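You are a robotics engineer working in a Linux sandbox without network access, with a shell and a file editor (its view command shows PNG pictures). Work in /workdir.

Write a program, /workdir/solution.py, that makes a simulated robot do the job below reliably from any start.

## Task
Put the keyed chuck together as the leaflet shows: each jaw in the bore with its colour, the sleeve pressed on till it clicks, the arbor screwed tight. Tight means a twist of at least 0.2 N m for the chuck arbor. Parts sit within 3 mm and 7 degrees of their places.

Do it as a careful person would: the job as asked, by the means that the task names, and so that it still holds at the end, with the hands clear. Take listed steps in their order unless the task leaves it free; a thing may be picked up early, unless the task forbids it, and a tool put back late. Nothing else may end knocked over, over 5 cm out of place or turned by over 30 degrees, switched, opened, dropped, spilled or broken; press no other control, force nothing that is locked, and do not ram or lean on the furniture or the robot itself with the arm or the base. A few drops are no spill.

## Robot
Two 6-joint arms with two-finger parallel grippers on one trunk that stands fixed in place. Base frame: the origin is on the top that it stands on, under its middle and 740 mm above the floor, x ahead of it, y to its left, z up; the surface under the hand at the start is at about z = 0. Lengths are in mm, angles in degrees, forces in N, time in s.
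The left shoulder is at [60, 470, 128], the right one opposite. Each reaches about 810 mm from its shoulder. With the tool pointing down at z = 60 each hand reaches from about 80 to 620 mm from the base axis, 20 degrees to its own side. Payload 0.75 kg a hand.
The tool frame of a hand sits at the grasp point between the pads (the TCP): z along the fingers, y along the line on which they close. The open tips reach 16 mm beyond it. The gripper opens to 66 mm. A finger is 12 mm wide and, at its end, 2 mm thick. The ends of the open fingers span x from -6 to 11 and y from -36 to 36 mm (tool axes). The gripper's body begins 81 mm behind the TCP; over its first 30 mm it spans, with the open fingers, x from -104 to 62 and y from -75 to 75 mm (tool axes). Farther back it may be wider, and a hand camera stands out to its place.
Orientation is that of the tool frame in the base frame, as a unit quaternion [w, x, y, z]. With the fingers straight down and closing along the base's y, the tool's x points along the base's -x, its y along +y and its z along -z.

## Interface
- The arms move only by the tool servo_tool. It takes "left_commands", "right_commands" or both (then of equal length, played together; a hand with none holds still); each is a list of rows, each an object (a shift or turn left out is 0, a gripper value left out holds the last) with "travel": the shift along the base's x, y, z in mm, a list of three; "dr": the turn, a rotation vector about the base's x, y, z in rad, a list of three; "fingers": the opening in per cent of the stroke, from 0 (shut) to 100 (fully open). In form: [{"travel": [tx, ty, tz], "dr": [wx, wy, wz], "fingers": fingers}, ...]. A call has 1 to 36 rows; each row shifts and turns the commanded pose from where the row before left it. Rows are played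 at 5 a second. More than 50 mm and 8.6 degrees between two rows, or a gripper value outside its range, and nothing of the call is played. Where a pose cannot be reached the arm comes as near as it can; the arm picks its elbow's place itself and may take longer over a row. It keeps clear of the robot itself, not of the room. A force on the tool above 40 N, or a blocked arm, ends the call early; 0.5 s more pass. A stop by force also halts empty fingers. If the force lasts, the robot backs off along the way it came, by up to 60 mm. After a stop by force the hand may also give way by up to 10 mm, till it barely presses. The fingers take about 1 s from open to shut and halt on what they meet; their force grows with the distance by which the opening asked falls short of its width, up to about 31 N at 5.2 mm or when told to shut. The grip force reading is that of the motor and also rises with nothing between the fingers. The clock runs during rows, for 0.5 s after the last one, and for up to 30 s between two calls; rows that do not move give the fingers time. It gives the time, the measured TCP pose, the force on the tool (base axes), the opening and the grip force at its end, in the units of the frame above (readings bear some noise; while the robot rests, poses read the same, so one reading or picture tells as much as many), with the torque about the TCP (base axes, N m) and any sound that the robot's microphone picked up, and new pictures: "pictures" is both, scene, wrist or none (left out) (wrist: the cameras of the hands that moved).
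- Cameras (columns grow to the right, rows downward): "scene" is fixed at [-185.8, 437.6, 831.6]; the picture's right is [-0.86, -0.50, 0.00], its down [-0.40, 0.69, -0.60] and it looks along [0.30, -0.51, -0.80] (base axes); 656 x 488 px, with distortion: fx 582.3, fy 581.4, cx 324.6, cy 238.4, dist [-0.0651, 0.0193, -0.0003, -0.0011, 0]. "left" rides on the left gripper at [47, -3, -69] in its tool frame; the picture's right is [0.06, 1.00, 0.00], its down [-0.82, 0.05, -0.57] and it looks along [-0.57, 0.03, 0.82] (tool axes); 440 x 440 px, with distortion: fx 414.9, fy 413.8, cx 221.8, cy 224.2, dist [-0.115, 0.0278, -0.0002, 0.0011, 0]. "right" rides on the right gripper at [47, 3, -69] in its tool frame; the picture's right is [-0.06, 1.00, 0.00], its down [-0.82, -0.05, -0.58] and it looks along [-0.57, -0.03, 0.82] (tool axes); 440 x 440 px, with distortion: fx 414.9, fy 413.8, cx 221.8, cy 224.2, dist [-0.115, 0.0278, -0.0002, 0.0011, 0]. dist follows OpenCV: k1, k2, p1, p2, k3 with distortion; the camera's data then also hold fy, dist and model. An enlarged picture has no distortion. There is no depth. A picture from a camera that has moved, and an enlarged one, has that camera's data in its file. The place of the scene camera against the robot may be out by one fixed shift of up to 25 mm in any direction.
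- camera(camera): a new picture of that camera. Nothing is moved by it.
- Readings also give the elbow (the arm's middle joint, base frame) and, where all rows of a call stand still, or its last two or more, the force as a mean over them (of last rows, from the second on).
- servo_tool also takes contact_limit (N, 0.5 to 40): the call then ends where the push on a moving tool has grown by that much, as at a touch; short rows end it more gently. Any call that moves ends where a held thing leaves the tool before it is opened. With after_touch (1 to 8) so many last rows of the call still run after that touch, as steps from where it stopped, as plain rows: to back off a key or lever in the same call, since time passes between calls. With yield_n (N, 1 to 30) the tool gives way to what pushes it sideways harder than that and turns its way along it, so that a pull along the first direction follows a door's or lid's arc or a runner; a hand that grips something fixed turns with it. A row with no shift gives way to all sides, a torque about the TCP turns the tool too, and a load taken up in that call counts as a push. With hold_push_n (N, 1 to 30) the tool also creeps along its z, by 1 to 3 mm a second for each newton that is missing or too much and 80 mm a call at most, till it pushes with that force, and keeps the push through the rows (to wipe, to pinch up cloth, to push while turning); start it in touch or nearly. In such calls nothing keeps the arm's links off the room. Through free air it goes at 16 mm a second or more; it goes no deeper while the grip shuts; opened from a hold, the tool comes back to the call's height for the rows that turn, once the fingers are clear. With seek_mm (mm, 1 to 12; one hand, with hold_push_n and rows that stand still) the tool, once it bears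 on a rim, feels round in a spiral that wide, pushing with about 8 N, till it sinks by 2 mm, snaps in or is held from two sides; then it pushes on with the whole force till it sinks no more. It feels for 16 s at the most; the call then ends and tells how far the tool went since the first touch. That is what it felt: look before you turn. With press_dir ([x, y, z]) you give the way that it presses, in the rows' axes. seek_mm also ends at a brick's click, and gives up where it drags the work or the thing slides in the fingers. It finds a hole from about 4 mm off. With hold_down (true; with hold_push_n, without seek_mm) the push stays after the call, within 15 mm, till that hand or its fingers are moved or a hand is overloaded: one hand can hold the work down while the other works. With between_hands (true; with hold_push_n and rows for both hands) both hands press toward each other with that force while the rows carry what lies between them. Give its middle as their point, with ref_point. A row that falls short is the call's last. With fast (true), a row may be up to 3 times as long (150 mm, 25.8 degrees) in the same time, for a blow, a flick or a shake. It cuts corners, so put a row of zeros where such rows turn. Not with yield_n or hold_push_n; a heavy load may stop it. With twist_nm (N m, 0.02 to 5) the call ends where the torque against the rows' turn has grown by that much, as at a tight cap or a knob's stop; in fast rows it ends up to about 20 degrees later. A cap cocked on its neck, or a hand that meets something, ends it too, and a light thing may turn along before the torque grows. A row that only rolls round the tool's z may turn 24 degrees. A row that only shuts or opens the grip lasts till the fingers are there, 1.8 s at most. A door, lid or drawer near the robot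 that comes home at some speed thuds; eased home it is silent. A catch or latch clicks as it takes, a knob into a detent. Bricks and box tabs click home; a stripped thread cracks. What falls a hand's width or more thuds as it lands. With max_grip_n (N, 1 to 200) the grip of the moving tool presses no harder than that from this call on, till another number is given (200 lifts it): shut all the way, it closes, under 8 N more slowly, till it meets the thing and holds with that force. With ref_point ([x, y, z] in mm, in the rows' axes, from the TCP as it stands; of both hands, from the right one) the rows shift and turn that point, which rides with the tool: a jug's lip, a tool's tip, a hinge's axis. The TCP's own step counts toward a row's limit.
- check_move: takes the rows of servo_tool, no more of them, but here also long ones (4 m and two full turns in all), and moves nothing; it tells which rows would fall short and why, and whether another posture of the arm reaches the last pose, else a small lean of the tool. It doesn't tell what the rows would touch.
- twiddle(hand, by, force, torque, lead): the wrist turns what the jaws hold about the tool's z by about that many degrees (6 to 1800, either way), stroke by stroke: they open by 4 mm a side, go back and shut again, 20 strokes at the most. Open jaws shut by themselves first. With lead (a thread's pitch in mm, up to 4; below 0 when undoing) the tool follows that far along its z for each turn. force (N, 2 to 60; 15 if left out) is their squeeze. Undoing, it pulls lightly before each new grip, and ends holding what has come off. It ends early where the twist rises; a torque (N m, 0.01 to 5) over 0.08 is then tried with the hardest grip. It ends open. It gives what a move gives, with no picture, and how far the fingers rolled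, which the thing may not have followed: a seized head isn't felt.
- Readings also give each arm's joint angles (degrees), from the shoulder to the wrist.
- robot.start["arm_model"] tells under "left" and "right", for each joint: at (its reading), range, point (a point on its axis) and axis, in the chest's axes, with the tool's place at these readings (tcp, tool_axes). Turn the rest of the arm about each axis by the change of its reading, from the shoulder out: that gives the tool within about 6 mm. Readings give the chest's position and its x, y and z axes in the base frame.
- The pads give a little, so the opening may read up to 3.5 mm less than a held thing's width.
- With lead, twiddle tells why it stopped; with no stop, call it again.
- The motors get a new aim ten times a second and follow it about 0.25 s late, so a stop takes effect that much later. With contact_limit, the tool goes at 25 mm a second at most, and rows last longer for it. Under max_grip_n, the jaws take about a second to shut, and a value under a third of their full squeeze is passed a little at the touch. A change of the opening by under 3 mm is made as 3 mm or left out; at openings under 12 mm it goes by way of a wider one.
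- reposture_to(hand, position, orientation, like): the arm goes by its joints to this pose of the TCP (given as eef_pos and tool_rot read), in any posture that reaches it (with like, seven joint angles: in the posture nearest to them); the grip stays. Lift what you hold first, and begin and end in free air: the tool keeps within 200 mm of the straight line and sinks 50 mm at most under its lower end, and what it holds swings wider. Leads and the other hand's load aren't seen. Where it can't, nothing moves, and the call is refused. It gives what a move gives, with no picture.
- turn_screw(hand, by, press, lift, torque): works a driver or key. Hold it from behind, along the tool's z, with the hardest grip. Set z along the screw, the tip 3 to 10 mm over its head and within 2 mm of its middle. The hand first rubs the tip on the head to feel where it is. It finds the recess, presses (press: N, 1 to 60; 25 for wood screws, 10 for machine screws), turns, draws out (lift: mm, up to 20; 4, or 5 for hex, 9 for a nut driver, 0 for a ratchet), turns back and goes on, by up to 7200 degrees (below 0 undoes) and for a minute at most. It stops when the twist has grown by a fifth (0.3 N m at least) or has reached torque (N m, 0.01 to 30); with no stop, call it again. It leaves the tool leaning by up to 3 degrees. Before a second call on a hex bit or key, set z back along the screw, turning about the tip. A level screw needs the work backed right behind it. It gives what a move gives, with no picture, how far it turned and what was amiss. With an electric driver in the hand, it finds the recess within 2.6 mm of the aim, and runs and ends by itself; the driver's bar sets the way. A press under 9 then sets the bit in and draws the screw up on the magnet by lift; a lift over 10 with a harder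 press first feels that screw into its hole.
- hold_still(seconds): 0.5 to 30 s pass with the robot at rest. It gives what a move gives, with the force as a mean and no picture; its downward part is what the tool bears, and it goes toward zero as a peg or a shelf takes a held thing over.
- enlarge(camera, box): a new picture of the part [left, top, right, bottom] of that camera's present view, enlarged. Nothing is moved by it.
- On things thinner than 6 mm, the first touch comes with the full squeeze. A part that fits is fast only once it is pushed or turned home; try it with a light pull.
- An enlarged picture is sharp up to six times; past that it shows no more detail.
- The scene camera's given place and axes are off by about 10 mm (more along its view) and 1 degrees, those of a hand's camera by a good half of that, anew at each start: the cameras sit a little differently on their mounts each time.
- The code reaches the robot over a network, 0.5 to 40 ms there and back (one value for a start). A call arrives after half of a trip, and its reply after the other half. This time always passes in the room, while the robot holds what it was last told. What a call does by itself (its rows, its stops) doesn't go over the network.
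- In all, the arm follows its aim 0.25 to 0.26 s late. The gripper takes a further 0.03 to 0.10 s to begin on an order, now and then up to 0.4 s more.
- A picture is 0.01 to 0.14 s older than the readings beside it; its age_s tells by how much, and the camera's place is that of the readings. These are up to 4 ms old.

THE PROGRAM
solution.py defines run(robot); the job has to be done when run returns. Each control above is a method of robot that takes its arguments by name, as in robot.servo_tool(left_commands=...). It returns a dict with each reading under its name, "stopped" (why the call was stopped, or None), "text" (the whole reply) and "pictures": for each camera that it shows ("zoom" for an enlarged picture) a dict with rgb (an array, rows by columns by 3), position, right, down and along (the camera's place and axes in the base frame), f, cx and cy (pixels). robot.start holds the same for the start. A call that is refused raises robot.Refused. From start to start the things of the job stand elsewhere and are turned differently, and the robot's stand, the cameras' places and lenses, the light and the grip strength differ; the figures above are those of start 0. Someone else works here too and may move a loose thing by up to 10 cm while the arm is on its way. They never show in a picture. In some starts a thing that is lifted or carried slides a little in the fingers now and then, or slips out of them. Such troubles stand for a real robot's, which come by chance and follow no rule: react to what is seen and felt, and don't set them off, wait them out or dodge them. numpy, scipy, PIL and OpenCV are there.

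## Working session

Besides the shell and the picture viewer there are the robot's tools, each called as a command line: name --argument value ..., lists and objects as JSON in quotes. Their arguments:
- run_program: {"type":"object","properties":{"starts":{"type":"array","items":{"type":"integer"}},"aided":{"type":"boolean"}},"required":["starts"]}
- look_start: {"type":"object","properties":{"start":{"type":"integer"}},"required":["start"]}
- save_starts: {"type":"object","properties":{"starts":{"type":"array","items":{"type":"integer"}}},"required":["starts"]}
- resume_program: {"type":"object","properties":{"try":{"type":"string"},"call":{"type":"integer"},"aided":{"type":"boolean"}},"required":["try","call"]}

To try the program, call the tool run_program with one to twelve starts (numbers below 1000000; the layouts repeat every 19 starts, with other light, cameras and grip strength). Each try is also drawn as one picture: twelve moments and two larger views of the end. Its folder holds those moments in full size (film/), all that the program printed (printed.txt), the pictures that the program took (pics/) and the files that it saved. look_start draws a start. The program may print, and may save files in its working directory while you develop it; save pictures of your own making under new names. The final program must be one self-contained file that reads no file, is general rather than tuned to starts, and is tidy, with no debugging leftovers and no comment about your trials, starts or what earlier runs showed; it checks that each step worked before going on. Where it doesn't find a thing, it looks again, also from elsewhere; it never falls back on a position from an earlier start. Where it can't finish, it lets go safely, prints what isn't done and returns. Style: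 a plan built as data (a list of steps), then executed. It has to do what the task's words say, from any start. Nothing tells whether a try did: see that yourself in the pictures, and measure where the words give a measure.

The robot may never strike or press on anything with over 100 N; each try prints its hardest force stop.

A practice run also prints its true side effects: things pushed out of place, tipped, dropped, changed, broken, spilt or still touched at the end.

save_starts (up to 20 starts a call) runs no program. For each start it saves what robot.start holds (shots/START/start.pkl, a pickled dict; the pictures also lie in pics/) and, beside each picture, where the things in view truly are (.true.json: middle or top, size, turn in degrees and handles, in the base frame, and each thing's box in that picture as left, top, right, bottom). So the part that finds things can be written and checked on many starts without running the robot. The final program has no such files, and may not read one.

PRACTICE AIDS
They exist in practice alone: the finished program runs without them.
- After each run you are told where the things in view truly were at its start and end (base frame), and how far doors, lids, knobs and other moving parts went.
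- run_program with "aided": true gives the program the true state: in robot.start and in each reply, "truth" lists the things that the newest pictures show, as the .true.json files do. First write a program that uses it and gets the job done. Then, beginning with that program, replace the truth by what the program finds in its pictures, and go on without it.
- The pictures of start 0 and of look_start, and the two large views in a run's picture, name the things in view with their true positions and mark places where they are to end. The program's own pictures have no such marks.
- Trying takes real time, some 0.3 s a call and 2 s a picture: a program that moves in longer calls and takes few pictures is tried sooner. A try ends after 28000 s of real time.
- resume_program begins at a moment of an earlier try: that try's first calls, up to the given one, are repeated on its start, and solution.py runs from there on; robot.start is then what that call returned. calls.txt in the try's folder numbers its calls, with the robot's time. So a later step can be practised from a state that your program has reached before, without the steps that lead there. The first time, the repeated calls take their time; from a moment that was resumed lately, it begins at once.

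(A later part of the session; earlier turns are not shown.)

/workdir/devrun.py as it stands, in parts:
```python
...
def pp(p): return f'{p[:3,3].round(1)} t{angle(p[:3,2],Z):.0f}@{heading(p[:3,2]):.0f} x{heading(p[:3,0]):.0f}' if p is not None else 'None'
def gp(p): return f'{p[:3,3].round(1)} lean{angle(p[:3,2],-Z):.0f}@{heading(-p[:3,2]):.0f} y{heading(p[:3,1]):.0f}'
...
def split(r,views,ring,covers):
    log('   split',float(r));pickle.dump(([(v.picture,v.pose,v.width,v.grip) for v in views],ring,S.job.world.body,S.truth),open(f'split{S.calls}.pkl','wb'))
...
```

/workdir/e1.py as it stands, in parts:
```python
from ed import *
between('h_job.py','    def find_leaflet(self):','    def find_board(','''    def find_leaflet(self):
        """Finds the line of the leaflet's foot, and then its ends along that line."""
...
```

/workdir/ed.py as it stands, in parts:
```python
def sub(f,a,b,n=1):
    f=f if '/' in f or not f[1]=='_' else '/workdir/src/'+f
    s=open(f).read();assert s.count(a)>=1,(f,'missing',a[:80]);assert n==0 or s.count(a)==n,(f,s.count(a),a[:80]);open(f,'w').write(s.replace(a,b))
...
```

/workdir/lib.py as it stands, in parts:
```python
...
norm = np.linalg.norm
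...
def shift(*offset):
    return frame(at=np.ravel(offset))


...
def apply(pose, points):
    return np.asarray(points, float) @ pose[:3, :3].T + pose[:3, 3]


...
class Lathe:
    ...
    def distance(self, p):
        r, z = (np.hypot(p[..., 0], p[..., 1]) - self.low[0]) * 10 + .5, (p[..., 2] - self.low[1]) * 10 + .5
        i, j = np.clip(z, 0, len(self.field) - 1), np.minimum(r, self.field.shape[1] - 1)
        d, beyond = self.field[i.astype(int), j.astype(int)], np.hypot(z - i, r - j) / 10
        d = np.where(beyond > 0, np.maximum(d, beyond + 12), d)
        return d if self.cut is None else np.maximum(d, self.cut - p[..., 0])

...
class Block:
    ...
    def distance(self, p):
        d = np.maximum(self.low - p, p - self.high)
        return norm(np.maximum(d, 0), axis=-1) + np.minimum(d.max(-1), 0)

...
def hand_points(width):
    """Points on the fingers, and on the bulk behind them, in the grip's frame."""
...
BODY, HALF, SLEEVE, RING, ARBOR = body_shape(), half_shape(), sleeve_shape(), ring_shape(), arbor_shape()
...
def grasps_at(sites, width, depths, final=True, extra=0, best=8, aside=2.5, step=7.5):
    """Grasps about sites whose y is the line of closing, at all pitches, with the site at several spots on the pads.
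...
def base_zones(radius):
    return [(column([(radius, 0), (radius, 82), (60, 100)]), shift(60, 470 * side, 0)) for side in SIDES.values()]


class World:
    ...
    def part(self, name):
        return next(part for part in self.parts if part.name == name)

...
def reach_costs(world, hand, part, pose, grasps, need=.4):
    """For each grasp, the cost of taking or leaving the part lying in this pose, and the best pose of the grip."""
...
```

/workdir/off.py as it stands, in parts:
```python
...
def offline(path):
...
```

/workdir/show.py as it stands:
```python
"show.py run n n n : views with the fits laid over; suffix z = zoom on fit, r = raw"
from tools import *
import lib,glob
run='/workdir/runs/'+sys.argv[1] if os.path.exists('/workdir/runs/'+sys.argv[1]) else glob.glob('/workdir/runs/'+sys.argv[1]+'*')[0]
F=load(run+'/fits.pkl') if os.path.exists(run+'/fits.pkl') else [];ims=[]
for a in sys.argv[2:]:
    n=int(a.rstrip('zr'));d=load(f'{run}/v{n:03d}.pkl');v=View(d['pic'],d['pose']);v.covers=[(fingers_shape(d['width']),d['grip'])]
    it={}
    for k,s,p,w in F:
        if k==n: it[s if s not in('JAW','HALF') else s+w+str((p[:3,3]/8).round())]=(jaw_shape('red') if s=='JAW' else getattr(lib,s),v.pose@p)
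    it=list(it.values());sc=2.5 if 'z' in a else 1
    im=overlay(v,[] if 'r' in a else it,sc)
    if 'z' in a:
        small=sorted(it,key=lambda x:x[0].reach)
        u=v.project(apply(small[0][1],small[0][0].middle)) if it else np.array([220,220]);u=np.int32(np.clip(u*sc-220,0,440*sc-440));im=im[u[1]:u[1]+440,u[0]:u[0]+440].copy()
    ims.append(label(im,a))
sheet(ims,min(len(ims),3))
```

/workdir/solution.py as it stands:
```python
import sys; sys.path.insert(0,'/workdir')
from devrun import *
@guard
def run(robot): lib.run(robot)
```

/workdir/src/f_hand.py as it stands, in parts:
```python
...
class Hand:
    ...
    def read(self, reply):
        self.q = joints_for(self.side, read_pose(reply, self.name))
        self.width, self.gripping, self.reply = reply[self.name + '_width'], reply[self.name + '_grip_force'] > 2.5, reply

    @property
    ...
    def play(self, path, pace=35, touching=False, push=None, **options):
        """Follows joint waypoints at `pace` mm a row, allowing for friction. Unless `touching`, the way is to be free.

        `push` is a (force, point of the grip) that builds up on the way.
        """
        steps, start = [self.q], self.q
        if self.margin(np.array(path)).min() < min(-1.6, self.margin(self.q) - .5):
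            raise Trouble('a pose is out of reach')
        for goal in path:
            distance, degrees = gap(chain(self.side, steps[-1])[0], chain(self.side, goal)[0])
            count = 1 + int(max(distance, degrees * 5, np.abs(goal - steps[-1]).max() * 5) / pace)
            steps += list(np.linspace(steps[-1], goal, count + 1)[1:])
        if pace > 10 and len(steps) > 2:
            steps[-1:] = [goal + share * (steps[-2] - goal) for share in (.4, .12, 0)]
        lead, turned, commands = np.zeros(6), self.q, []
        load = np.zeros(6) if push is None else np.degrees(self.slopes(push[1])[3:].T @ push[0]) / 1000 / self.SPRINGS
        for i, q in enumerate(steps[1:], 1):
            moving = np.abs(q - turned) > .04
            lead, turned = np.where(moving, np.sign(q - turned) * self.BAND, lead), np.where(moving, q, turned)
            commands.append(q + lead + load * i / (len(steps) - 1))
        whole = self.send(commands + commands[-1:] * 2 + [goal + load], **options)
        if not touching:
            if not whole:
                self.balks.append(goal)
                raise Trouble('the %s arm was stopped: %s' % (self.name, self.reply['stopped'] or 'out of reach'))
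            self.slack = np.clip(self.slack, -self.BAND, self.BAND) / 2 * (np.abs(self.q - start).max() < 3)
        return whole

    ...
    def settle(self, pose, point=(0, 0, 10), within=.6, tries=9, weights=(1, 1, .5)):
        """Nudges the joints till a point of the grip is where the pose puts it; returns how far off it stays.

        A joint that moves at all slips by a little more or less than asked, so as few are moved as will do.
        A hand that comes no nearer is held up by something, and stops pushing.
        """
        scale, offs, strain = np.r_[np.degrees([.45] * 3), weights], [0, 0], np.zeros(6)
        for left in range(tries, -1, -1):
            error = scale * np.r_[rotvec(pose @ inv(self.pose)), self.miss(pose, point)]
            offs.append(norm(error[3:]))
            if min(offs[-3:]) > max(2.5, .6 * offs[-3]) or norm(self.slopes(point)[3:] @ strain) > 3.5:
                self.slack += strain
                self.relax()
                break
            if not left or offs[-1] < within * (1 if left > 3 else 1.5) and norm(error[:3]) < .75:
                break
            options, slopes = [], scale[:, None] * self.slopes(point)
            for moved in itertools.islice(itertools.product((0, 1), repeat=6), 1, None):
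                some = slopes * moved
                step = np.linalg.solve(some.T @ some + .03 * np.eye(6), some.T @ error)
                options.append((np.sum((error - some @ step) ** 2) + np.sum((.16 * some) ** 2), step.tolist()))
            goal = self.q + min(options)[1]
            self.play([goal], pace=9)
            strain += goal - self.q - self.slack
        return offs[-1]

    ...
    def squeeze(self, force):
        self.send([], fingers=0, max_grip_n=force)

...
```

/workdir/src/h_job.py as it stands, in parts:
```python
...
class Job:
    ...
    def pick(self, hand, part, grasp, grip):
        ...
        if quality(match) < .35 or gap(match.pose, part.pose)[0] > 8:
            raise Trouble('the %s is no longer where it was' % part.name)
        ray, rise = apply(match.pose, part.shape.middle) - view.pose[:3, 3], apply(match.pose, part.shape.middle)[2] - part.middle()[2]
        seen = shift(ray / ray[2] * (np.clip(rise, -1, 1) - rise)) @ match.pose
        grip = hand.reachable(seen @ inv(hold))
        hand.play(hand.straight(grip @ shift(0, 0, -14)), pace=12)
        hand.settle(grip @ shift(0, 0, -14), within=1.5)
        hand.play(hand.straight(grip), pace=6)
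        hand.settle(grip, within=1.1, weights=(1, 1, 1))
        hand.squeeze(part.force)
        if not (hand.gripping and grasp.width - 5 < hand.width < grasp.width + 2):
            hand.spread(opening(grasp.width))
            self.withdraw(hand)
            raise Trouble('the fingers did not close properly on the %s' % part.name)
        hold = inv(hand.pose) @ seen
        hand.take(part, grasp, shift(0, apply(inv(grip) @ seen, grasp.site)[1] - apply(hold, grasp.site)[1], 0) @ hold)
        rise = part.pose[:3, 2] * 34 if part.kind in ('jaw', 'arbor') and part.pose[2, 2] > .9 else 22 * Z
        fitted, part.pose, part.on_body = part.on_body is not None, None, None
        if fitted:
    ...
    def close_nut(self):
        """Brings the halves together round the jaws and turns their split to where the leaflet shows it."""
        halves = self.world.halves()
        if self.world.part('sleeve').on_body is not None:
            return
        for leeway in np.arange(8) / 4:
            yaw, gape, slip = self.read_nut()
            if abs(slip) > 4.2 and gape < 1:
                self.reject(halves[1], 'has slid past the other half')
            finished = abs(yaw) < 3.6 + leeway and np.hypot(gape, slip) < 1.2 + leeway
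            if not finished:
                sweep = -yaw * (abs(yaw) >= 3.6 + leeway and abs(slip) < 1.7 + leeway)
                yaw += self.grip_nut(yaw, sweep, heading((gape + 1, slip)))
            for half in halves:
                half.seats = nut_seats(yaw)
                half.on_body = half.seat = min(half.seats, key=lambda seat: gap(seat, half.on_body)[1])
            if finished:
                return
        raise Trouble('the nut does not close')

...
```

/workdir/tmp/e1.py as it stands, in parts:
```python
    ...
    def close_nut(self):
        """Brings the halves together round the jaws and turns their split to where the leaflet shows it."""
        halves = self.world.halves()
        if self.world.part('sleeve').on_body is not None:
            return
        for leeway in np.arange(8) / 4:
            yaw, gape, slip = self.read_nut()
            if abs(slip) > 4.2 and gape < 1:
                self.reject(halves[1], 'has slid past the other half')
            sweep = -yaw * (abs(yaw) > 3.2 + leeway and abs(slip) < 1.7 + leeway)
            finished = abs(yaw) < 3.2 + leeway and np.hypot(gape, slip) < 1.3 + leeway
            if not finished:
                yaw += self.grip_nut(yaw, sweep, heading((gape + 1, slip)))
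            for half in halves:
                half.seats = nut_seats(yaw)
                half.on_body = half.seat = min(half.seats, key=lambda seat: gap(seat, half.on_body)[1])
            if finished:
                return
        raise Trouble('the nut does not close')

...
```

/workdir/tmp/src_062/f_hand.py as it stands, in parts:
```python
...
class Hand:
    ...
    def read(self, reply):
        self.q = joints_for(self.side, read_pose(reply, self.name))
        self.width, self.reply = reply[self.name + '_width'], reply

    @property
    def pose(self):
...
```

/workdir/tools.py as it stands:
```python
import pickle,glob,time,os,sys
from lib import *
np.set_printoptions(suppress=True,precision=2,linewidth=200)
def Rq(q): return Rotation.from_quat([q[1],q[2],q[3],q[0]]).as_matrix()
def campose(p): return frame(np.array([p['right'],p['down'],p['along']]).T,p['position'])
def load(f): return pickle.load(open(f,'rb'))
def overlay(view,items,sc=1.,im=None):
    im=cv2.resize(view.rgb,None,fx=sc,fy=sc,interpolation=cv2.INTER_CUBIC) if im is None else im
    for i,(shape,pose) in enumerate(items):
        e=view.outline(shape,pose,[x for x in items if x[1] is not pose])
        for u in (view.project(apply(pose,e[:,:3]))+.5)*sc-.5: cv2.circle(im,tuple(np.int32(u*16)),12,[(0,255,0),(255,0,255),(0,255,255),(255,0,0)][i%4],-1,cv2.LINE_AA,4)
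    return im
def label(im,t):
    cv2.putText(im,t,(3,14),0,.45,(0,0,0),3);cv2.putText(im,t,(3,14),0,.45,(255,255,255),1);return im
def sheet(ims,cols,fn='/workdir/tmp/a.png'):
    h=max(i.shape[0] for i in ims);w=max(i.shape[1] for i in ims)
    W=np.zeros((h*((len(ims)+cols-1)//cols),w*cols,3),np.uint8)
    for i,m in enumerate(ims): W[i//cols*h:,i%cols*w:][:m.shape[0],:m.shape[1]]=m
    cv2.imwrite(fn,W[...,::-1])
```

```bash
cd /workdir; awk '/STEP first nut/{f=1} /STEP second nut/{f=0} f' runs/068_start95/out.txt | cut -c1-210 | head -50; ./n 068; 
```

```text
[172 408s] STEP first nut half real580
[172 408s] CHECKPOINT 172
[172 408s] install  cpu136
[172 408s]    nut yaw 30.00
[172 408s] fetch first nut half cpu138
[172 408s] locate first nut half cpu138
[176 418s]    fit check_board JAW_BOARD v[64, 65] sh0.69 p0.50 n180 d[ 1.   1.2 -0.7] r[-0.   0.   0.1]
[176 418s]    found HALF 0.74 [224. 327.  10.] t24;
[176 418s]    found HALF 0.61 [223. 326.   9.] t22;
[176 418s]    fit examine HALF v[64, 65] sh0.57 p0.66 n356 d[-0.3 -0.3  1.3] r[-0.3 -0.3 -0.1]
[176 418s]    fit examine HALF v[64, 65] sh0.57 p0.72 n356 d[-0.3 -0.3  1.1] r[-0.3 -0.2  0.1]
[176 418s]    fit examine HALF v[64, 65] sh0.60 p0.71 n359 d[ 0.1 -0.   0.8] r[-0.5 -1.  -1.7]
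[176 418s]    fit examine HALF v[64, 65] sh0.82 p0.77 n352 d[-0.  0.  0.] r[-0.  0. -0.]
[176 418s]    fit examine HALF v[64, 65] sh0.68 p0.72 n315 d[-0.5 -0.5  1.3] r[-0.1  0.3  1.5]
[176 418s]    fit examine HALF v[64, 65] sh0.66 p0.72 n313 d[-0.1  0.   0.9] r[-0.4 -0.9 -1.6]
[176 418s]    fit examine HALF v[64, 65] sh0.64 p0.67 n313 d[-0.2 -0.2  1.1] r[-0.3 -0.6 -0.4]
[176 418s]    MOVE 9.3 left [233.7 323.2  27.8] lean22@14 y38 w 49 rest None from [231.2 315.9  10.2] t24@73 x133
[176 418s] pick left first nut half   cpu144
[179 430s]    fit pick HALF v[66] sh0.74 p0.61 n174 d[-0.3 -0.8 -1.1] r[ 0.4 -0.  -0.1]
[181 434s]    settle [-1.7 -0.2  0. ] -> [ 0.8  0.5 -0.7] 0.5deg in 1
[183 437s]   !! stopped in row 3 (left hand): the force on the tool passed its limit at 46 N (the readings are from after the stop); the commanded pose is now the measured one
[183 437s] TROUBLE the left arm was stopped: stopped in row 3 (left hand): the force on the tool passed its limit at 46 N (the readings are from after the stop); the commanded pose is now the measured one
[183 437s] recover  cpu144
[185 438s] STEP first nut half real620
[185 438s] CHECKPOINT 185
[185 438s] install  cpu145
[185 438s]    nut yaw 30.00
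[185 438s] fetch first nut half cpu146
[185 438s] locate first nut half cpu146
[189 446s]    fit check_board JAW_BOARD v[67, 68] sh0.65 p0.50 n195 d[ 0.2  0.5 -0.2] r[ 0.  -0.   0.1]
[189 446s]    found HALF 0.69 [223. 326.  10.] t24;
[189 446s]    found HALF 0.69 [223. 326.  10.] t24;
[189 446s]    fit examine HALF v[67, 68] sh0.54 p0.63 n358 d[-0.4 -0.3  1.3] r[0.1 0.1 0.4]
[189 446s]    fit examine HALF v[67, 68] sh0.55 p0.64 n360 d[ 0.3 -0.   1. ] r[-0.4 -1.2 -2.6]
[189 446s]    fit examine HALF v[67, 68] sh0.60 p0.71 n363 d[-0.6 -0.4  1. ] r[0.3 0.9 2.4]
[189 446s]    fit examine HALF v[67, 68] sh0.80 p0.71 n355 d[-0. -0.  0.] r[ 0.  0. -0.]
[189 446s]    fit examine HALF v[67, 68] sh0.68 p0.67 n333 d[-0.1 -0.1  0.9] r[-0.1 -0.3 -0.6]
[189 446s]    fit examine HALF v[67, 68] sh0.65 p0.64 n331 d[-0.2 -0.2  1. ] r[-0.1 -0.1  0. ]
[189 446s]    fit examine HALF v[67, 68] sh0.62 p0.59 n330 d[-0.3 -0.2  1.1] r[-0.1 -0.   0.1]
[189 446s]    MOVE 15.9 left [209.9 319.7  32.4] lean22@90 y11 w 3.80 rest [210.  392.5   0. ] t0@-27 x-90 from [231.1 315.6  10. ] t24@73 x133
[189 446s] pick left first nut half   cpu166
[192 471s]    fit pick HALF v[69] sh0.87 p0.55 n185 d[-0.1 -0.8 -0.8] r[0.1 0.1 0.3]
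[195 476s]    settle [ 1.6 -0.5  2.6] -> [ 1.  -0.1  0.1] 0.4deg in 2
[196 478s]    settle [0.2 0.1 0.2] -> [0.2 0.1 0.2] 0.1deg in 0
[197 480s]    squeezed 4.30 14.20 [210.1 318.5  31.5] lean22@90 y11 q [ 28. -19. 154.  33.  38. -74.]
[199 483s]    fit fit_hold HALF v[70] sh0.26 p0.70 n127 d[0.1 0.1 0.1] r[-2.7 -0.4  0.6]
[199 483s]    NEWHOLD 1.31 1.30
[199 483s] set_down left  cpu168
[201 491s]    fit fit_hold HALF v[71] sh0.77 p0.57 n129 d[-0.  -0.  -0.1] r[-0.3  0.1  0. ]
[201 491s]    settle [-0.9 -0.   0.2] -> [-0.9 -0.   0.2] 0.4deg in 0
== runs/068_start110
true [16.2 -2.9] y-19 [-12.2   3.2 ] y166	NUT -17.31 3.23 2.36
true [13.3 -4.1] y-17 [-11.3   3.2 ] y166	NUT -14.56 0.00 -0.41
true [12.   0.8] y0 [-12.1   1.2 ] y-180	NUT 1.00 0.00 -0.76
== runs/068_start111
true [13.8 -3.2] y-19 [-12.8   3.1 ] y166	NUT -15.64 1.97 1.53
true [13.  -0.1] y0 [-11.  -0. ] y-180	NUT -1.25 0.00 0.31
== runs/068_start112
true [-11.6  -6.7 ] y-151 [10.8  6. ] y31	NUT 29.50 0.00 -0.12
true [-13.5  -1.7 ] y-179 [10.6 -1.1] y1	NUT 0.75 0.00 0.31
== runs/068_start114
true [-10.5  -7.  ] y-149 [12.6  8. ] y26	NUT 30.83 2.05 2.11
true [-11.3  -6.4 ] y-149 [12.1  5.8] y29	NUT 33.08 0.00 -1.37
true [-10.8   0.8 ] y175 [13.  -1.3] y-5	NUT -3.25 0.00 -0.73
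== runs/068_start115
true [-13.4   0.1 ] y-180 [15.7 -0.2] y2	NUT 1.12 4.26 0.05
true [-12.1  -0.3 ] y-180 [12.1  0.3] y1	NUT 1.87 0.00 0.36
== runs/068_start116
true [13.4  0.1] y0 [-13.9   0.8 ] y-180	NUT -0.09 1.75 -0.25
true [13.4  0.1] y1 [-12.5   0.4 ] y179	NUT 1.91 0.00 0.19
== runs/068_start117
true [12.5  7.3] y30 [-13.8  -7.7 ] y-140	NUT 35.46 6.07 -2.50
true [10.2  7.3] y34 [-9.3 -7.7] y-145	NUT 34.21 0.00 0.59
true [12.1 -0.3] y0 [-11.6  -1.  ] y-180	NUT -0.75 0.00 0.41
== runs/068_start95
true [11.2  7.8] y33 [-14.8  -7.5 ] y-160	NUT 26.35 4.74 2.28
true [10.5  7. ] y31 [-12.3  -4.4 ] y-152	NUT 29.10 0.00 -0.96
true [12.2 -0.6] y2 [-12.2   0.6 ] y-179	NUT -0.75 0.00 -0.90
```

```bash
cd /workdir && cat > an70.py <<'EOF'
import pickle,sys,numpy as np
np.set_printoptions(suppress=True,precision=1,linewidth=200)
S=pickle.load(open(f'runs/{sys.argv[1]}/sends.pkl','rb'))
for s in S:
    if int(sys.argv[2])<=s['call']<=int(sys.argv[3]): print(s['call'],s['who'],s['ok'],len(s['cmd']),'q',s['q'],'dq',s['q']-s['q0'],'cmd-q',s['cmd'][-1]-s['q'],'F',s['F'],'P',s['P'][:3,3])
EOF
python an70.py 068_start95 178 197; sed -n 180,186p runs/068_start95/calls.txt | cut -c1-300; python show.py 068_start95 66 67 68
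```

```text
178 go True 22 q [ 25.8  -0.8 129.8  17.   69.4 -35.4] dq [ -29.8   22.1  -12.4   16.1    8.8 -118.4] cmd-q [ 0.3 -0.2  0.3 -0.6 -0.7  0.1] F [2.1, -1.2, -1.8] P [244.5 320.4  56.8]
180 pick True 8 q [ 27.2   0.7 131.9  16.7  65.  -35.3] dq [ 1.4  1.4  2.1 -0.3 -4.4  0.2] cmd-q [ 0.1 -0.1  0.2  0.1  0.1  0.1] F [4.8, -1.7, -2.2] P [240.5 319.   39.8]
181 settle True 4 q [ 27.3   0.6 131.9  17.   65.5 -35.5] dq [ 0.2 -0.   0.   0.3  0.5 -0.2] cmd-q [-0.2  0.  -0.  -0.1 -0.1  0.2] F [3.0, -1.1, -2.8] P [238.1 318.2  40.5]
182 pick True 7 q [ 27.2   0.7 133.   17.8  63.4 -37.3] dq [-0.1  0.1  1.1  0.8 -2.2 -1.8] cmd-q [ 0.8  1.3  0.6 -0.3 -1.3  1.8] F [4.3, 4.1, 23.0] P [237.6 317.4  35.2]
183 settle False 5 q [ 26.8   1.1 132.8  18.2  63.9 -37.4] dq [-0.4  0.4 -0.2  0.4  0.5 -0.1] cmd-q [ 0.4  1.8  0.2  0.1 -0.5  0.6] F [3.9, -0.4, 1.8] P [237.4 317.8  35.1]
184 recover True 1 q [ 26.9   1.  132.9  18.   63.8 -37.1] dq [ 0.1 -0.   0.1 -0.2 -0.1  0.3] cmd-q [-0.1  0.  -0.1  0.2  0.1 -0.3] F [4.1, -1.5, 0.2] P [237.2 317.9  34.8]
185 recover True 1 q [ 17.5 -30.  112.6   4.  107.8  18.5] dq [ 0.1  0.3 -0.1  0.  -0.   0.1] cmd-q [-0.1 -0.3  0.1 -0.   0.  -0.1] F [-0.2, -0.5, 0.0] P [ 211.8 -408.4  260.5]
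186 go True 9 q [ 43.8  -9.2 129.4  -5.1  82.  -17.3] dq [ 16.8 -10.3  -3.5 -23.1  18.2  19.8] cmd-q [-0.2  0.2 -0.4  0.3  0.4 -0.2] F [-4.8, 4.3, -1.6] P [213.6 347.4  98.9]
188 go True 14 q [ 64.9  -0.5 126.3  -9.9  86.2  45.2] dq [21.1  8.8 -3.1 -4.8  4.2 62.6] cmd-q [ 0.2 -0.3  0.1 -0.   0.   0.3] F [0.0, -0.8, -0.2] P [174.6 306.5  86.1]
191 go True 22 q [ 24.  -26.4 152.1  28.7  47.7 -71.5] dq [ -40.8  -25.8   25.9   38.6  -38.4 -116.7] cmd-q [ 0.   0.3  0.2 -0.3 -0.2  0.1] F [-1.2, -0.5, 2.5] P [211.3 324.9  64.4]
193 pick True 8 q [ 26.3 -21.8 153.6  30.4  42.5 -71.4] dq [ 2.3  4.6  1.4  1.7 -5.2  0. ] cmd-q [-0.  -0.7 -0.1 -0.  -0.  -0.5] F [3.7, -1.2, -4.9] P [209.2 319.9  44. ]
194 settle True 4 q [ 26.1 -23.3 153.6  30.4  42.5 -72.7] dq [-0.2 -1.5  0.   0.   0.1 -1.3] cmd-q [ 0.2  0.6 -0.  -0.  -0.1  0.7] F [-1.2, -0.7, 2.2] P [211.5 319.6  49.2]
195 settle True 4 q [ 26.2 -22.4 153.5  30.5  42.7 -72. ] dq [ 0.1  0.8 -0.   0.1  0.2  0.7] cmd-q [-0.1 -0.1  0.   0.1 -0.2 -0.5] F [3.7, -3.9, -4.5] P [209.7 319.6  46.5]
196 pick True 7 q [ 28.  -19.1 154.4  32.7  38.3 -73.6] dq [ 1.8  3.3  0.8  2.1 -4.4 -1.6] cmd-q [-0.1 -0.1  0.   0.1  0.  -0.1] F [5.9, -1.3, -2.2] P [210.6 314.4  33.4]
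180 432.5 s servo_tool
181 433.8 s servo_tool
182 435.8 s servo_tool
183 436.8 s servo_tool
184 437.6 s servo_tool
185 438.3 s servo_tool
186 442.8 s servo_tool
```

View /workdir/tmp/a.png

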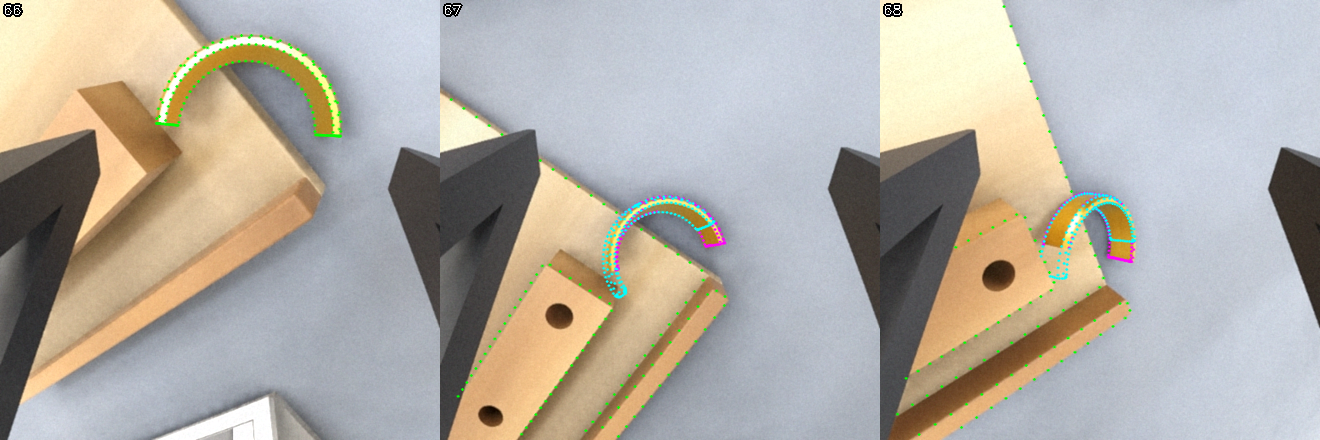

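```bash
cd /workdir && cat > an71.py <<'EOF'
import pickle,sys,glob,numpy as np,collections
np.set_printoptions(suppress=True,precision=1,linewidth=200)
D=collections.defaultdict(list)
for f in sorted(glob.glob('runs/06[3578]*/sends.pkl')):
    for s in pickle.load(open(f,'rb')):
        D[s['who']].append((np.linalg.norm(s['F']),f.split('/')[1],s['call'],s['F']))
for k,v in D.items():
    a=np.array([x[0] for x in v]);print(k,len(a),np.percentile(a,[50,90,99,99.8,100]))
for k in('pick','settle','go'):
    print(k,[(round(x[0]),x[1][4:],x[2],np.int32(x[3]).tolist()) for x in sorted(D[k],key=lambda x:-x[0])[:14]])
EOF
python an71.py
```

```text
survey 73 [2.8 4.3 5.6 5.8 5.8]
go 4353 [ 4.   9.9 19.3 23.1 30. ]
park 327 [2.6 4.5 6.7 7.5 7.8]
pick 1052 [ 3.7  7.   9.7 13.1 23.8]
aim 289 [ 5.4 13.2 24.  25.4 26.4]
settle 1620 [ 4.3 11.4 19.6 23.9 30.8]
slide_in 1168 [ 4.8 11.2 19.7 22.2 24. ]
withdraw 379 [ 4.7 13.4 19.1 21.6 21.9]
come_to 94 [ 4.2 12.5 24.5 24.9 25. ]
press 302 [ 8.6 19.4 25.3 25.8 26.1]
stroke 1274 [ 6.  15.  20.5 23.3 25.4]
grip_nut 36 [ 3.4  8.5 10.3 10.5 10.5]
recover 142 [ 1.9  8.6 13.5 14.9 15.3]
pick [(24, 'start95', 182, [4, 4, 23]), (14, 'start104', 318, [5, 12, 0]), (13, 'start104', 335, [4, 12, -1]), (12, 'start104', 280, [5, -10, -3]), (11, 'start97', 535, [4, 8, -4]), (11, 'start113', 149, [3, -10, 0]), (11, 'start105', 210, [4, 9, -1]), (10, 'start103', 406, [5, 7, -4]), (10, 'start98', 428, [-4, 8, -1]), (10, 'start99', 299, [3, -9, -1]), (10, 'start97', 286, [2, -9, -1]), (10, 'start102', 491, [3, 6, 6]), (10, 'start85', 371, [5, 7, -3]), (10, 'start103', 446, [3, 5, -6])]
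settle [(31, 'start109', 233, [11, 5, 27]), (27, 'start93', 191, [10, -24, 1]), (25, 'start96', 493, [-5, -12, 21]), (24, 'start109', 232, [7, 6, 22]), (22, 'start99', 132, [7, -20, 2]), (22, 'start85', 347, [8, 19, 3]), (21, 'start102', 497, [1, 0, 21]), (21, 'start93', 201, [7, -20, 1]), (21, 'start103', 458, [9, 19, 0]), (21, 'start78', 424, [7, 19, 3]), (21, 'start96', 478, [-5, -12, 16]), (21, 'start95', 354, [6, 19, 0]), (21, 'start107', 304, [7, 19, 3]), (20, 'start78', 421, [7, 18, 2])]
go [(30, 'start104', 886, [8, 27, 7]), (29, 'start99', 175, [11, -26, 4]), (28, 'start99', 177, [9, -25, 6]), (27, 'start97', 563, [8, 25, 4]), (27, 'start99', 126, [10, -24, 3]), (27, 'start100', 264, [9, 24, 0]), (27, 'start100', 262, [9, 24, 1]), (26, 'start108', 92, [9, -23, 3]), (23, 'start108', 90, [-7, 21, -6]), (23, 'start102', 542, [7, 21, 3]), (23, 'start104', 1002, [-8, -20, -7]), (23, 'start116', 455, [-7, -20, -6]), (23, 'start105', 693, [9, 20, 3]), (23, 'start80', 40, [9, 18, 8])]
```

```bash
cd /workdir && cat >> an71.py <<'EOF'
print()
for k,v in D.items():
    a=np.array([x[3][2] for x in v]);print(k,len(a),np.percentile(a,[0,50,90,99,99.8,100]))
for k in('pick','settle','go','aim','come_to'):
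    print(k,[(round(x[3][2]),x[1][4:],x[2]) for x in sorted(D[k],key=lambda x:-x[3][2])[:22]])
EOF
python an71.py | tail -19
```

```text
survey 73 [-4.2  0.7  3.4  4.1  4.2  4.2]
go 4353 [-11.7  -1.    1.8   4.8   7.1   8.8]
park 327 [-5.7  0.7  3.6  5.   6.2  6.3]
pick 1052 [-6.9 -1.8  0.1  2.1  6.6 23. ]
aim 289 [-6.4 -1.3  1.1  6.6 13.8 14.4]
settle 1620 [-8.2 -1.2  1.2 12.1 20.8 27.9]
slide_in 1168 [-8.3 -1.3  2.   8.6 12.  14.4]
withdraw 379 [-6.5 -1.1  1.6  3.7  4.6  4.7]
come_to 94 [-4.3 -1.5  0.9  4.1  4.8  5. ]
press 302 [-4.7  4.2 17.6 23.6 24.8 24.8]
stroke 1274 [-5.9  0.1  4.9  8.2  9.7 12.4]
grip_nut 36 [-4.7 -0.9  0.4  1.8  2.2  2.3]
recover 142 [-4.5 -0.1  1.5  4.8  6.4  6.9]
pick [(23, 'start95', 182), (8, 'start109', 230), (7, 'start102', 491), (6, 'start102', 604), (5, 'start96', 221), (3, 'start86', 271), (3, 'start114', 182), (3, 'start99', 441), (3, 'start100', 124), (2, 'start104', 359), (2, 'start95', 436), (2, 'start79', 417), (2, 'start111', 333), (2, 'start101', 156), (2, 'start78', 160), (2, 'start108', 206), (2, 'start80', 151), (2, 'start103', 118), (2, 'start103', 210), (2, 'start79', 239), (2, 'start86', 224), (2, 'start106', 249)]
settle [(28, 'start109', 233), (22, 'start109', 232), (22, 'start96', 493), (21, 'start102', 497), (19, 'start102', 608), (19, 'start102', 609), (18, 'start102', 610), (18, 'start109', 231), (18, 'start102', 496), (16, 'start102', 495), (16, 'start96', 478), (15, 'start102', 607), (14, 'start102', 494), (14, 'start96', 509), (14, 'start96', 460), (12, 'start96', 494), (12, 'start96', 479), (11, 'start102', 606), (10, 'start102', 605), (10, 'start102', 493), (10, 'start102', 492), (9, 'start114', 185)]
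go [(9, 'start80', 40), (9, 'start109', 11), (8, 'start96', 30), (8, 'start111', 11), (8, 'start97', 11), (8, 'start112', 41), (7, 'start100', 11), (7, 'start114', 30), (7, 'start104', 886), (7, 'start95', 30), (7, 'start95', 103), (7, 'start106', 40), (7, 'start95', 185), (7, 'start95', 123), (7, 'start95', 133), (7, 'start95', 175), (7, 'start95', 227), (6, 'start98', 30), (6, 'start99', 177), (6, 'start101', 30), (6, 'start79', 40), (6, 'start95', 266)]
aim [(14, 'start96', 492), (13, 'start96', 477), (8, 'start96', 508), (6, 'start96', 459), (5, 'start93', 155), (5, 'start100', 319), (4, 'start95', 124), (4, 'start78', 423), (4, 'start116', 375), (3, 'start105', 425), (3, 'start77', 123), (3, 'start85', 379), (2, 'start78', 420), (2, 'start79', 125), (2, 'start108', 95), (2, 'start113', 384), (2, 'start115', 127), (2, 'start97', 94), (2, 'start117', 243), (2, 'start109', 166), (2, 'start95', 225), (2, 'start105', 279)]
come_to [(5, 'start112', 343), (4, 'start107', 302), (3, 'start108', 437), (3, 'start78', 515), (2, 'start100', 283), (2, 'start110', 385), (2, 'start112', 462), (1, 'start97', 404), (1, 'start78', 330), (1, 'start90', 363), (1, 'start111', 251), (1, 'start85', 297), (1, 'start107', 254), (0, 'start101', 461), (0, 'start104', 835), (0, 'start104', 1080), (0, 'start115', 496), (0, 'start95', 321), (0, 'start98', 804), (0, 'start96', 405), (0, 'start110', 330), (0, 'start77', 343)]
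```

```bash
cd /workdir && cat > e2.py <<'EOF'
from ed import *
sub('f_hand.py', """        self.width, self.gripping, self.reply = reply[self.name + '_width'], reply[self.name + '_grip_force'] > 2.5, reply
""", """        self.width, self.reply = reply[self.name + '_width'], reply
        self.gripping, self.propped = reply[self.name + '_grip_force'] > 2.5, reply[self.name + '_contact_force'][2] > 11
""")
sub('f_hand.py', """            self.slack = np.clip(self.slack, -self.BAND, self.BAND) / 2 * (np.abs(self.q - start).max() < 3)
""", """            if not self.propped:
                self.slack = np.clip(self.slack, -self.BAND, self.BAND) / 2 * (np.abs(self.q - start).max() < 3)
""")
sub('f_hand.py', "            if min(offs[-3:]) > max(2.5, .6 * offs[-3]) or", "            if self.propped or min(offs[-3:]) > max(2.5, .6 * offs[-3]) or")
sub('h_job.py', """        hand.settle(grip, within=1.1, weights=(1, 1, 1))
        hand.squeeze(part.force)
""", """        if hand.settle(grip, within=1.1, weights=(1, 1, 1)) < 4:
            hand.squeeze(part.force)
""")
sub('h_job.py', "3.6 + leeway", "3.2 + leeway", 0)
EOF
python e2.py && python build.py; ./s 066 | head -30; ls runs/066*/; grep -n "arbor" runs/066*/out.txt | head -20 | cut -c1-200;  awk '/STEP back ring/{f=1} /STEP arbor/{f=0} f' runs/067_start96/out.txt | grep -v "fit \|found\|locate\|fetch\|install\|CHECKP" | cut -c1-170 | head -70
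```

```text
== runs/066_start64
1:[422 0s] STEP arbor real278
8:[426 915s]    MOVE 26.2 right [  71.1 -346.2   25.5] lean40@55 y-112 w 26 rest [ 153.5 -281.4   12.8] t90@-60 x120 from [  89.4 -359.2   19.1] t101@167 x-168
9:[426 915s]    MOVE 26.2 right [  71.1 -346.2   25.5] lean40@55 y-112 w 26 rest [ 153.5 -281.4   12.8] t90@-60 x120 from [  89.4 -359.2   19.1] t101@167 x-168
10:[428 929s]   !!  right hand would fall short: row 4 (row 4: the arm would meet the robot's body; short by 16.0 mm and 0.0 degrees; no clear posture reaches the last pose from here)
11:[428 929s] TROUBLE no hand can take the arbor
13:[430 931s] STEP arbor real299
20:[435 941s]    MOVE 26.5 right [  71.  -346.5   25.3] lean40@56 y-112 w 26 rest [ 153.5 -281.4   12.8] t90@-60 x120 from [  89.4 -359.4   18.9] t101@168 x-168
21:[435 941s]    MOVE 26.5 right [  71.  -346.5   25.3] lean40@56 y-112 w 26 rest [ 153.5 -281.4   12.8] t90@-60 x120 from [  89.4 -359.4   18.9] t101@168 x-168
22:[437 957s]   !!  right hand would fall short: row 4 (row 4: the arm would meet the robot's body; short by 16.0 mm and 0.0 degrees; no clear posture reaches the last pose from here)
23:[437 957s] TROUBLE no hand can take the arbor
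25:[439 958s] STEP arbor real321
32:[444 969s]    MOVE 28.3 right [  71.8 -346.6   24.9] lean39@67 y68 w 26 rest [ 153.5 -281.4   12.8] t90@-60 x120 from [  89.6 -359.2   18.6] t101@167 x-163
33:[444 969s]    MOVE 28.3 right [  71.8 -346.6   24.9] lean39@67 y68 w 26 rest [ 153.5 -281.4   12.8] t90@-60 x120 from [  89.6 -359.2   18.6] t101@167 x-163
34:[446 985s]   !!  right hand would fall short: row 4 (row 4: the arm would meet the robot's body; short by 18.0 mm and 0.0 degrees; no clear posture reaches the last pose from here)
35:[446 985s] TROUBLE no hand can take the arbor
37:[448 987s] STEP arbor real344
44:[453 995s]    MOVE 26.1 right [  71.1 -346.1   25.6] lean40@55 y-112 w 26 rest [ 153.5 -281.4   12.8] t90@-60 x120 from [  89.5 -359.1   19.2] t101@167 x-158
45:[453 995s]    MOVE 26.1 right [  71.1 -346.1   25.6] lean40@55 y-112 w 26 rest [ 153.5 -281.4   12.8] t90@-60 x120 from [  89.5 -359.1   19.2] t101@167 x-158
46:[455 1010s]   !!  right hand would fall short: row 4 (row 4: the arm would meet the robot's body; short by 17.0 mm and 0.0 degrees; no clear posture reaches the last pose from here)
47:[455 1010s] TROUBLE no hand can take the arbor
49:[457 1011s] STEP arbor real364
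56:[462 1019s]    MOVE 26.4 right [  71.1 -346.3   25.4] lean40@55 y-111 w 26 rest [ 153.5 -281.4   12.8] t90@-60 x120 from [  89.4 -359.2   18.8] t101@167 x-143
57:[462 1019s]    MOVE 26.4 right [  71.1 -346.3   25.4] lean40@55 y-111 w 26 rest [ 153.5 -281.4   12.8] t90@-60 x120 from [  89.4 -359.2   18.8] t101@167 x-143
58:[464 1034s]   !!  right hand would fall short: row 4 (row 4: the arm would meet the robot's body; short by 14.0 mm and 0.0 degrees; no clear posture reaches the last pose from here)
59:[464 1034s] TROUBLE no hand can take the arbor
61:[466 1036s] STEP arbor real386
68:[471 1046s]    MOVE 26.9 right [  71.1 -346.7   25.1] lean40@55 y-112 w 26 rest [ 153.5 -281.4   12.8] t90@-60 x120 from [  89.5 -359.6   18.6] t101@167 x-143
69:[471 1046s]    MOVE 26.9 right [  71.1 -346.7   25.1] lean40@55 y-112 w 26 rest [ 153.5 -281.4   12.8] t90@-60 x120 from [  89.5 -359.6   18.6] t101@167 x-143
70:[473 1061s]   !!  right hand would fall short: row 4 (row 4: the arm would meet the robot's body; short by 18.0 mm and 0.0 degrees; no clear posture reaches the last pose from here)
calls.txt
ck_422.pkl
ck_430.pkl
ck_439.pkl
ck_448.pkl
ck_457.pkl
ck_466.pkl
ck_475.pkl
film
film.png
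fits.pkl
out.txt
pics
printed.txt
sends.pkl
solution.py
v135.pkl
v136.pkl
v137.pkl
v138.pkl
v139.pkl
v140.pkl
v141.pkl
v142.pkl
v143.pkl
v144.pkl
v145.pkl
v146.pkl
v147.pkl
v148.pkl
1:[422 0s] STEP arbor real278
4:[422 0s] fetch arbor cpu3
5:[422 0s] locate arbor cpu3
11:[428 929s] TROUBLE no hand can take the arbor
13:[430 931s] STEP arbor real299
16:[430 931s] fetch arbor cpu18
17:[430 931s] locate arbor cpu18
23:[437 957s] TROUBLE no hand can take the arbor
25:[439 958s] STEP arbor real321
28:[439 958s] fetch arbor cpu33
29:[439 958s] locate arbor cpu33
35:[446 985s] TROUBLE no hand can take the arbor
37:[448 987s] STEP arbor real344
40:[448 987s] fetch arbor cpu49
41:[448 987s] locate arbor cpu49
47:[455 1010s] TROUBLE no hand can take the arbor
49:[457 1011s] STEP arbor real364
52:[457 1011s] fetch arbor cpu64
53:[457 1011s] locate arbor cpu64
59:[464 1034s] TROUBLE no hand can take the arbor
[616 1321s] STEP back ring real1657
[620 1330s]    MOVE 6.0 right [  92.1 -251.7   33.7] lean30@3 y93 w 32 rest None from [  86.7 -252.    17. ] t0@45 x3
[620 1330s] pick right back ring   cpu423
[625 1339s]    settle [1.2 1.5 1.7] -> [-0.3 -1.  -0.4] 0.8deg in 1
[626 1341s]    settle [-0.1 -0.7 -0. ] -> [-0.1 -0.7 -0. ] 0.5deg in 0
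[627 1342s]    squeezed 30.40 33.40 [  91.6 -251.    32.9] lean30@3 y93 q [ 60.  -0. 138.  28.  61.  41.]
[629 1344s] lower right back ring cpu424
[629 1344s] draw_back right cpu424
[630 1348s] DROP back ring 5 [173.7, -24.2, 143.5]
[630 1348s] TROUBLE the right arm was stopped: injected drop
[630 1348s] recover cpu425
[632 1350s] STEP back ring real1674
[632 1350s] scan right    cpu426
[655 1385s]    MOVE 28.0 right [149.3 -96.1  26.4] lean15@-31 y59 w 32 rest [ 230. -350.    0.] t0@63 x-0 from [148.  -95.4   8.8] t0@-13 x49
[655 1385s] pick right back ring   cpu434
[659 1396s]    settle [-1.1  0.1  0.1] -> [-1.1  0.1  0.1] 0.2deg in 0
[660 1398s]    settle [0.5 0.7 0.1] -> [0.5 0.7 0.1] 0.3deg in 0
[661 1399s]    squeezed 30.70 33.30 [148.3 -97.1  26.6] lean15@-32 y59 q [ 69.  14. 114.  19.  50.  91.]
[663 1401s] set_down right  cpu436
[665 1406s]    settle [-0.4 -0.  -0.2] -> [-0.4 -0.  -0.2] 0.6deg in 0
[668 1414s]    slide_in True [ 0.3 -0.4  0.1] 0.2deg
[668 1414s] let_go right cpu438
[675 1423s]    MOVE 12.1 right [ 232.7 -350.8   17.4] lean23@-20 y70 w 32 rest None from [ 229.4 -349.6    0. ] t0@-16 x50
[675 1423s] pick right back ring   cpu440
[679 1431s]    settle [-0.5 -0.6  1.3] -> [-0.5 -0.6  1.3] 0.5deg in 0
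[680 1433s]    settle [ 0.4 -0.7 -0.3] -> [ 0.4 -0.7 -0.3] 0.2deg in 0
[681 1434s]    squeezed 30.00 32.70 [ 232.3 -350.    17.8] lean23@-20 y70 q [ 21.   1. 137.  17.  59.  32.]
[683 1436s] lower right back ring cpu442
[683 1436s] draw_back right cpu442
[686 1447s]    settle [-0.6 -1.4 -2.5] -> [-0.6 -1.4 -2.5] 0.3deg in 0
[688 1450s]    settle [-1.  -0.1  1.1] -> [-1.  -0.1  1.1] 0.3deg in 0
[698 1464s]    settle [-1.5 -1.  -0. ] -> [ 0.  -0.5 -0.9] 2.0deg in 9
[700 1467s]    slide_in True [-0.4 -0.3 -0. ] 0.2deg
[701 1467s] let_go right cpu449
[703 1471s] seated back ring cpu449
[703 1471s] inspect back ring cpu449
[703 1471s] hand_at_chuck cpu449
[708 1479s]    ASTRAY back ring 0.56 0.24 [ 0.5 -0.1 95.6] t0@-135 x-0 true [ 0.9  0.4 99. ] y178 t0
```

```bash
cd /workdir && cat off.py; cat > an72.py <<'EOF'
from off import *
job=offline('066_start64/ck_430.pkl')
w=job.world;part=w.part('arbor');print(pp(part.pose), apply(part.pose,[(0,0,0),(0,0,22),(0,0,66)]).round())
hand=job.hands['right']
def keepout(grip,width):
    pts=apply(grip,hand_points(round(width))[0]);return norm(pts-(60+16,-470+11,63),axis=1).min()
for z in (42,48,55,62):
    G=[g for g in grasps_at([shift(0,0,z)],12,(11,13.5,15),False,2,aside=0,step=12) if ARBOR.distance(apply(g.pose,hand_points(20)[0])).min()>3]
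    for r in (98,106,113,118,123):
        w.zones=base_zones(r)
        c,g=reach_costs(w,hand,part,part.pose,G,-1)
        k=c.argmin();print(z,r,round(c[k],1),gp(g[k]),round(keepout(g[k],25)))
print(w.fixed['right board'][1].round(1))
EOF
python an72.py; python show.py 066_start64 135 136
```

```text
import sys; sys.path.insert(0,'/workdir')
from devrun import *
class FakeRobot:
    Refused=Exception
def offline(path):
    S.robot=FakeRobot();S.f=sys.stdout
    job,S.calls,S.nv=U(open('/workdir/runs/'+path,'rb')).load()
    for old,new in zip(job.world.parts,lib.make_parts()):
        for k in('shape','grasps','way','force','spins','play','push','short'): setattr(old,k,getattr(new,k))
        for k,v in vars(new).items(): old.__dict__.setdefault(k,v)
    for h in job.hands.values(): h.__dict__.setdefault('balks',[])
    job.world.__dict__.setdefault('zones',lib.World().zones)
    return job
[  89.4 -359.2   19.1] t101@167 x-168 [[  89. -359.   19.]
 [  68. -354.   15.]
 [  26. -345.    7.]]
42 98 500000.0 [  48.  -349.8   26. ] lean5@167 y77 73
42 106 500000.0 [  48.  -349.8   26. ] lean5@167 y77 73
42 113 500000.0 [  48.  -349.8   26. ] lean5@167 y77 73
42 118 500000.0 [  48.  -349.8   26. ] lean5@167 y77 73
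42 123 500000.0 [  48.  -349.8   26. ] lean5@167 y77 73
48 98 500000.0 [  42.5 -348.6   20.9] lean5@167 y77 75
48 106 500000.0 [  42.5 -348.6   20.9] lean5@167 y77 75
48 113 500000.0 [  42.5 -348.6   20.9] lean5@167 y77 75
48 118 500000.0 [  42.5 -348.6   20.9] lean5@167 y77 75
48 123 500000.0 [  42.5 -348.6   20.9] lean5@167 y77 75
55 98 5.6 [  43.3 -342.1   21.1] lean34@38 y-109 95
55 106 5.6 [  43.3 -342.1   21.1] lean34@38 y-109 95
55 113 500000.0 [  35.8 -347.1   19.6] lean5@167 y77 79
55 118 500000.0 [  35.8 -347.1   19.6] lean5@167 y77 79
55 123 500000.0 [  35.8 -347.1   19.6] lean5@167 y77 79
62 98 500000.0 [  29.1 -345.6   18.3] lean5@167 y77 82
62 106 500000.0 [  29.1 -345.6   18.3] lean5@167 y77 82
62 113 500000.0 [  29.1 -345.6   18.3] lean5@167 y77 82
62 118 500000.0 [  29.1 -345.6   18.3] lean5@167 y77 82
62 123 500000.0 [  29.1 -345.6   18.3] lean5@167 y77 82
[[   0.2    1.     0.   124.4]
 [  -1.     0.2    0.  -177.3]
 [   0.     0.     1.     0. ]
 [   0.     0.     0.     1. ]]
```

View /workdir/tmp/a.png

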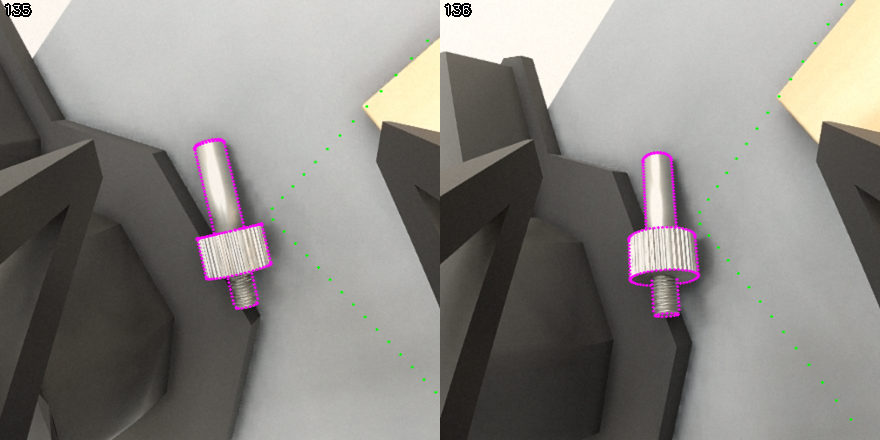

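```bash
cd /workdir && cp drops.py solution.py
```

```text
(no output)
```

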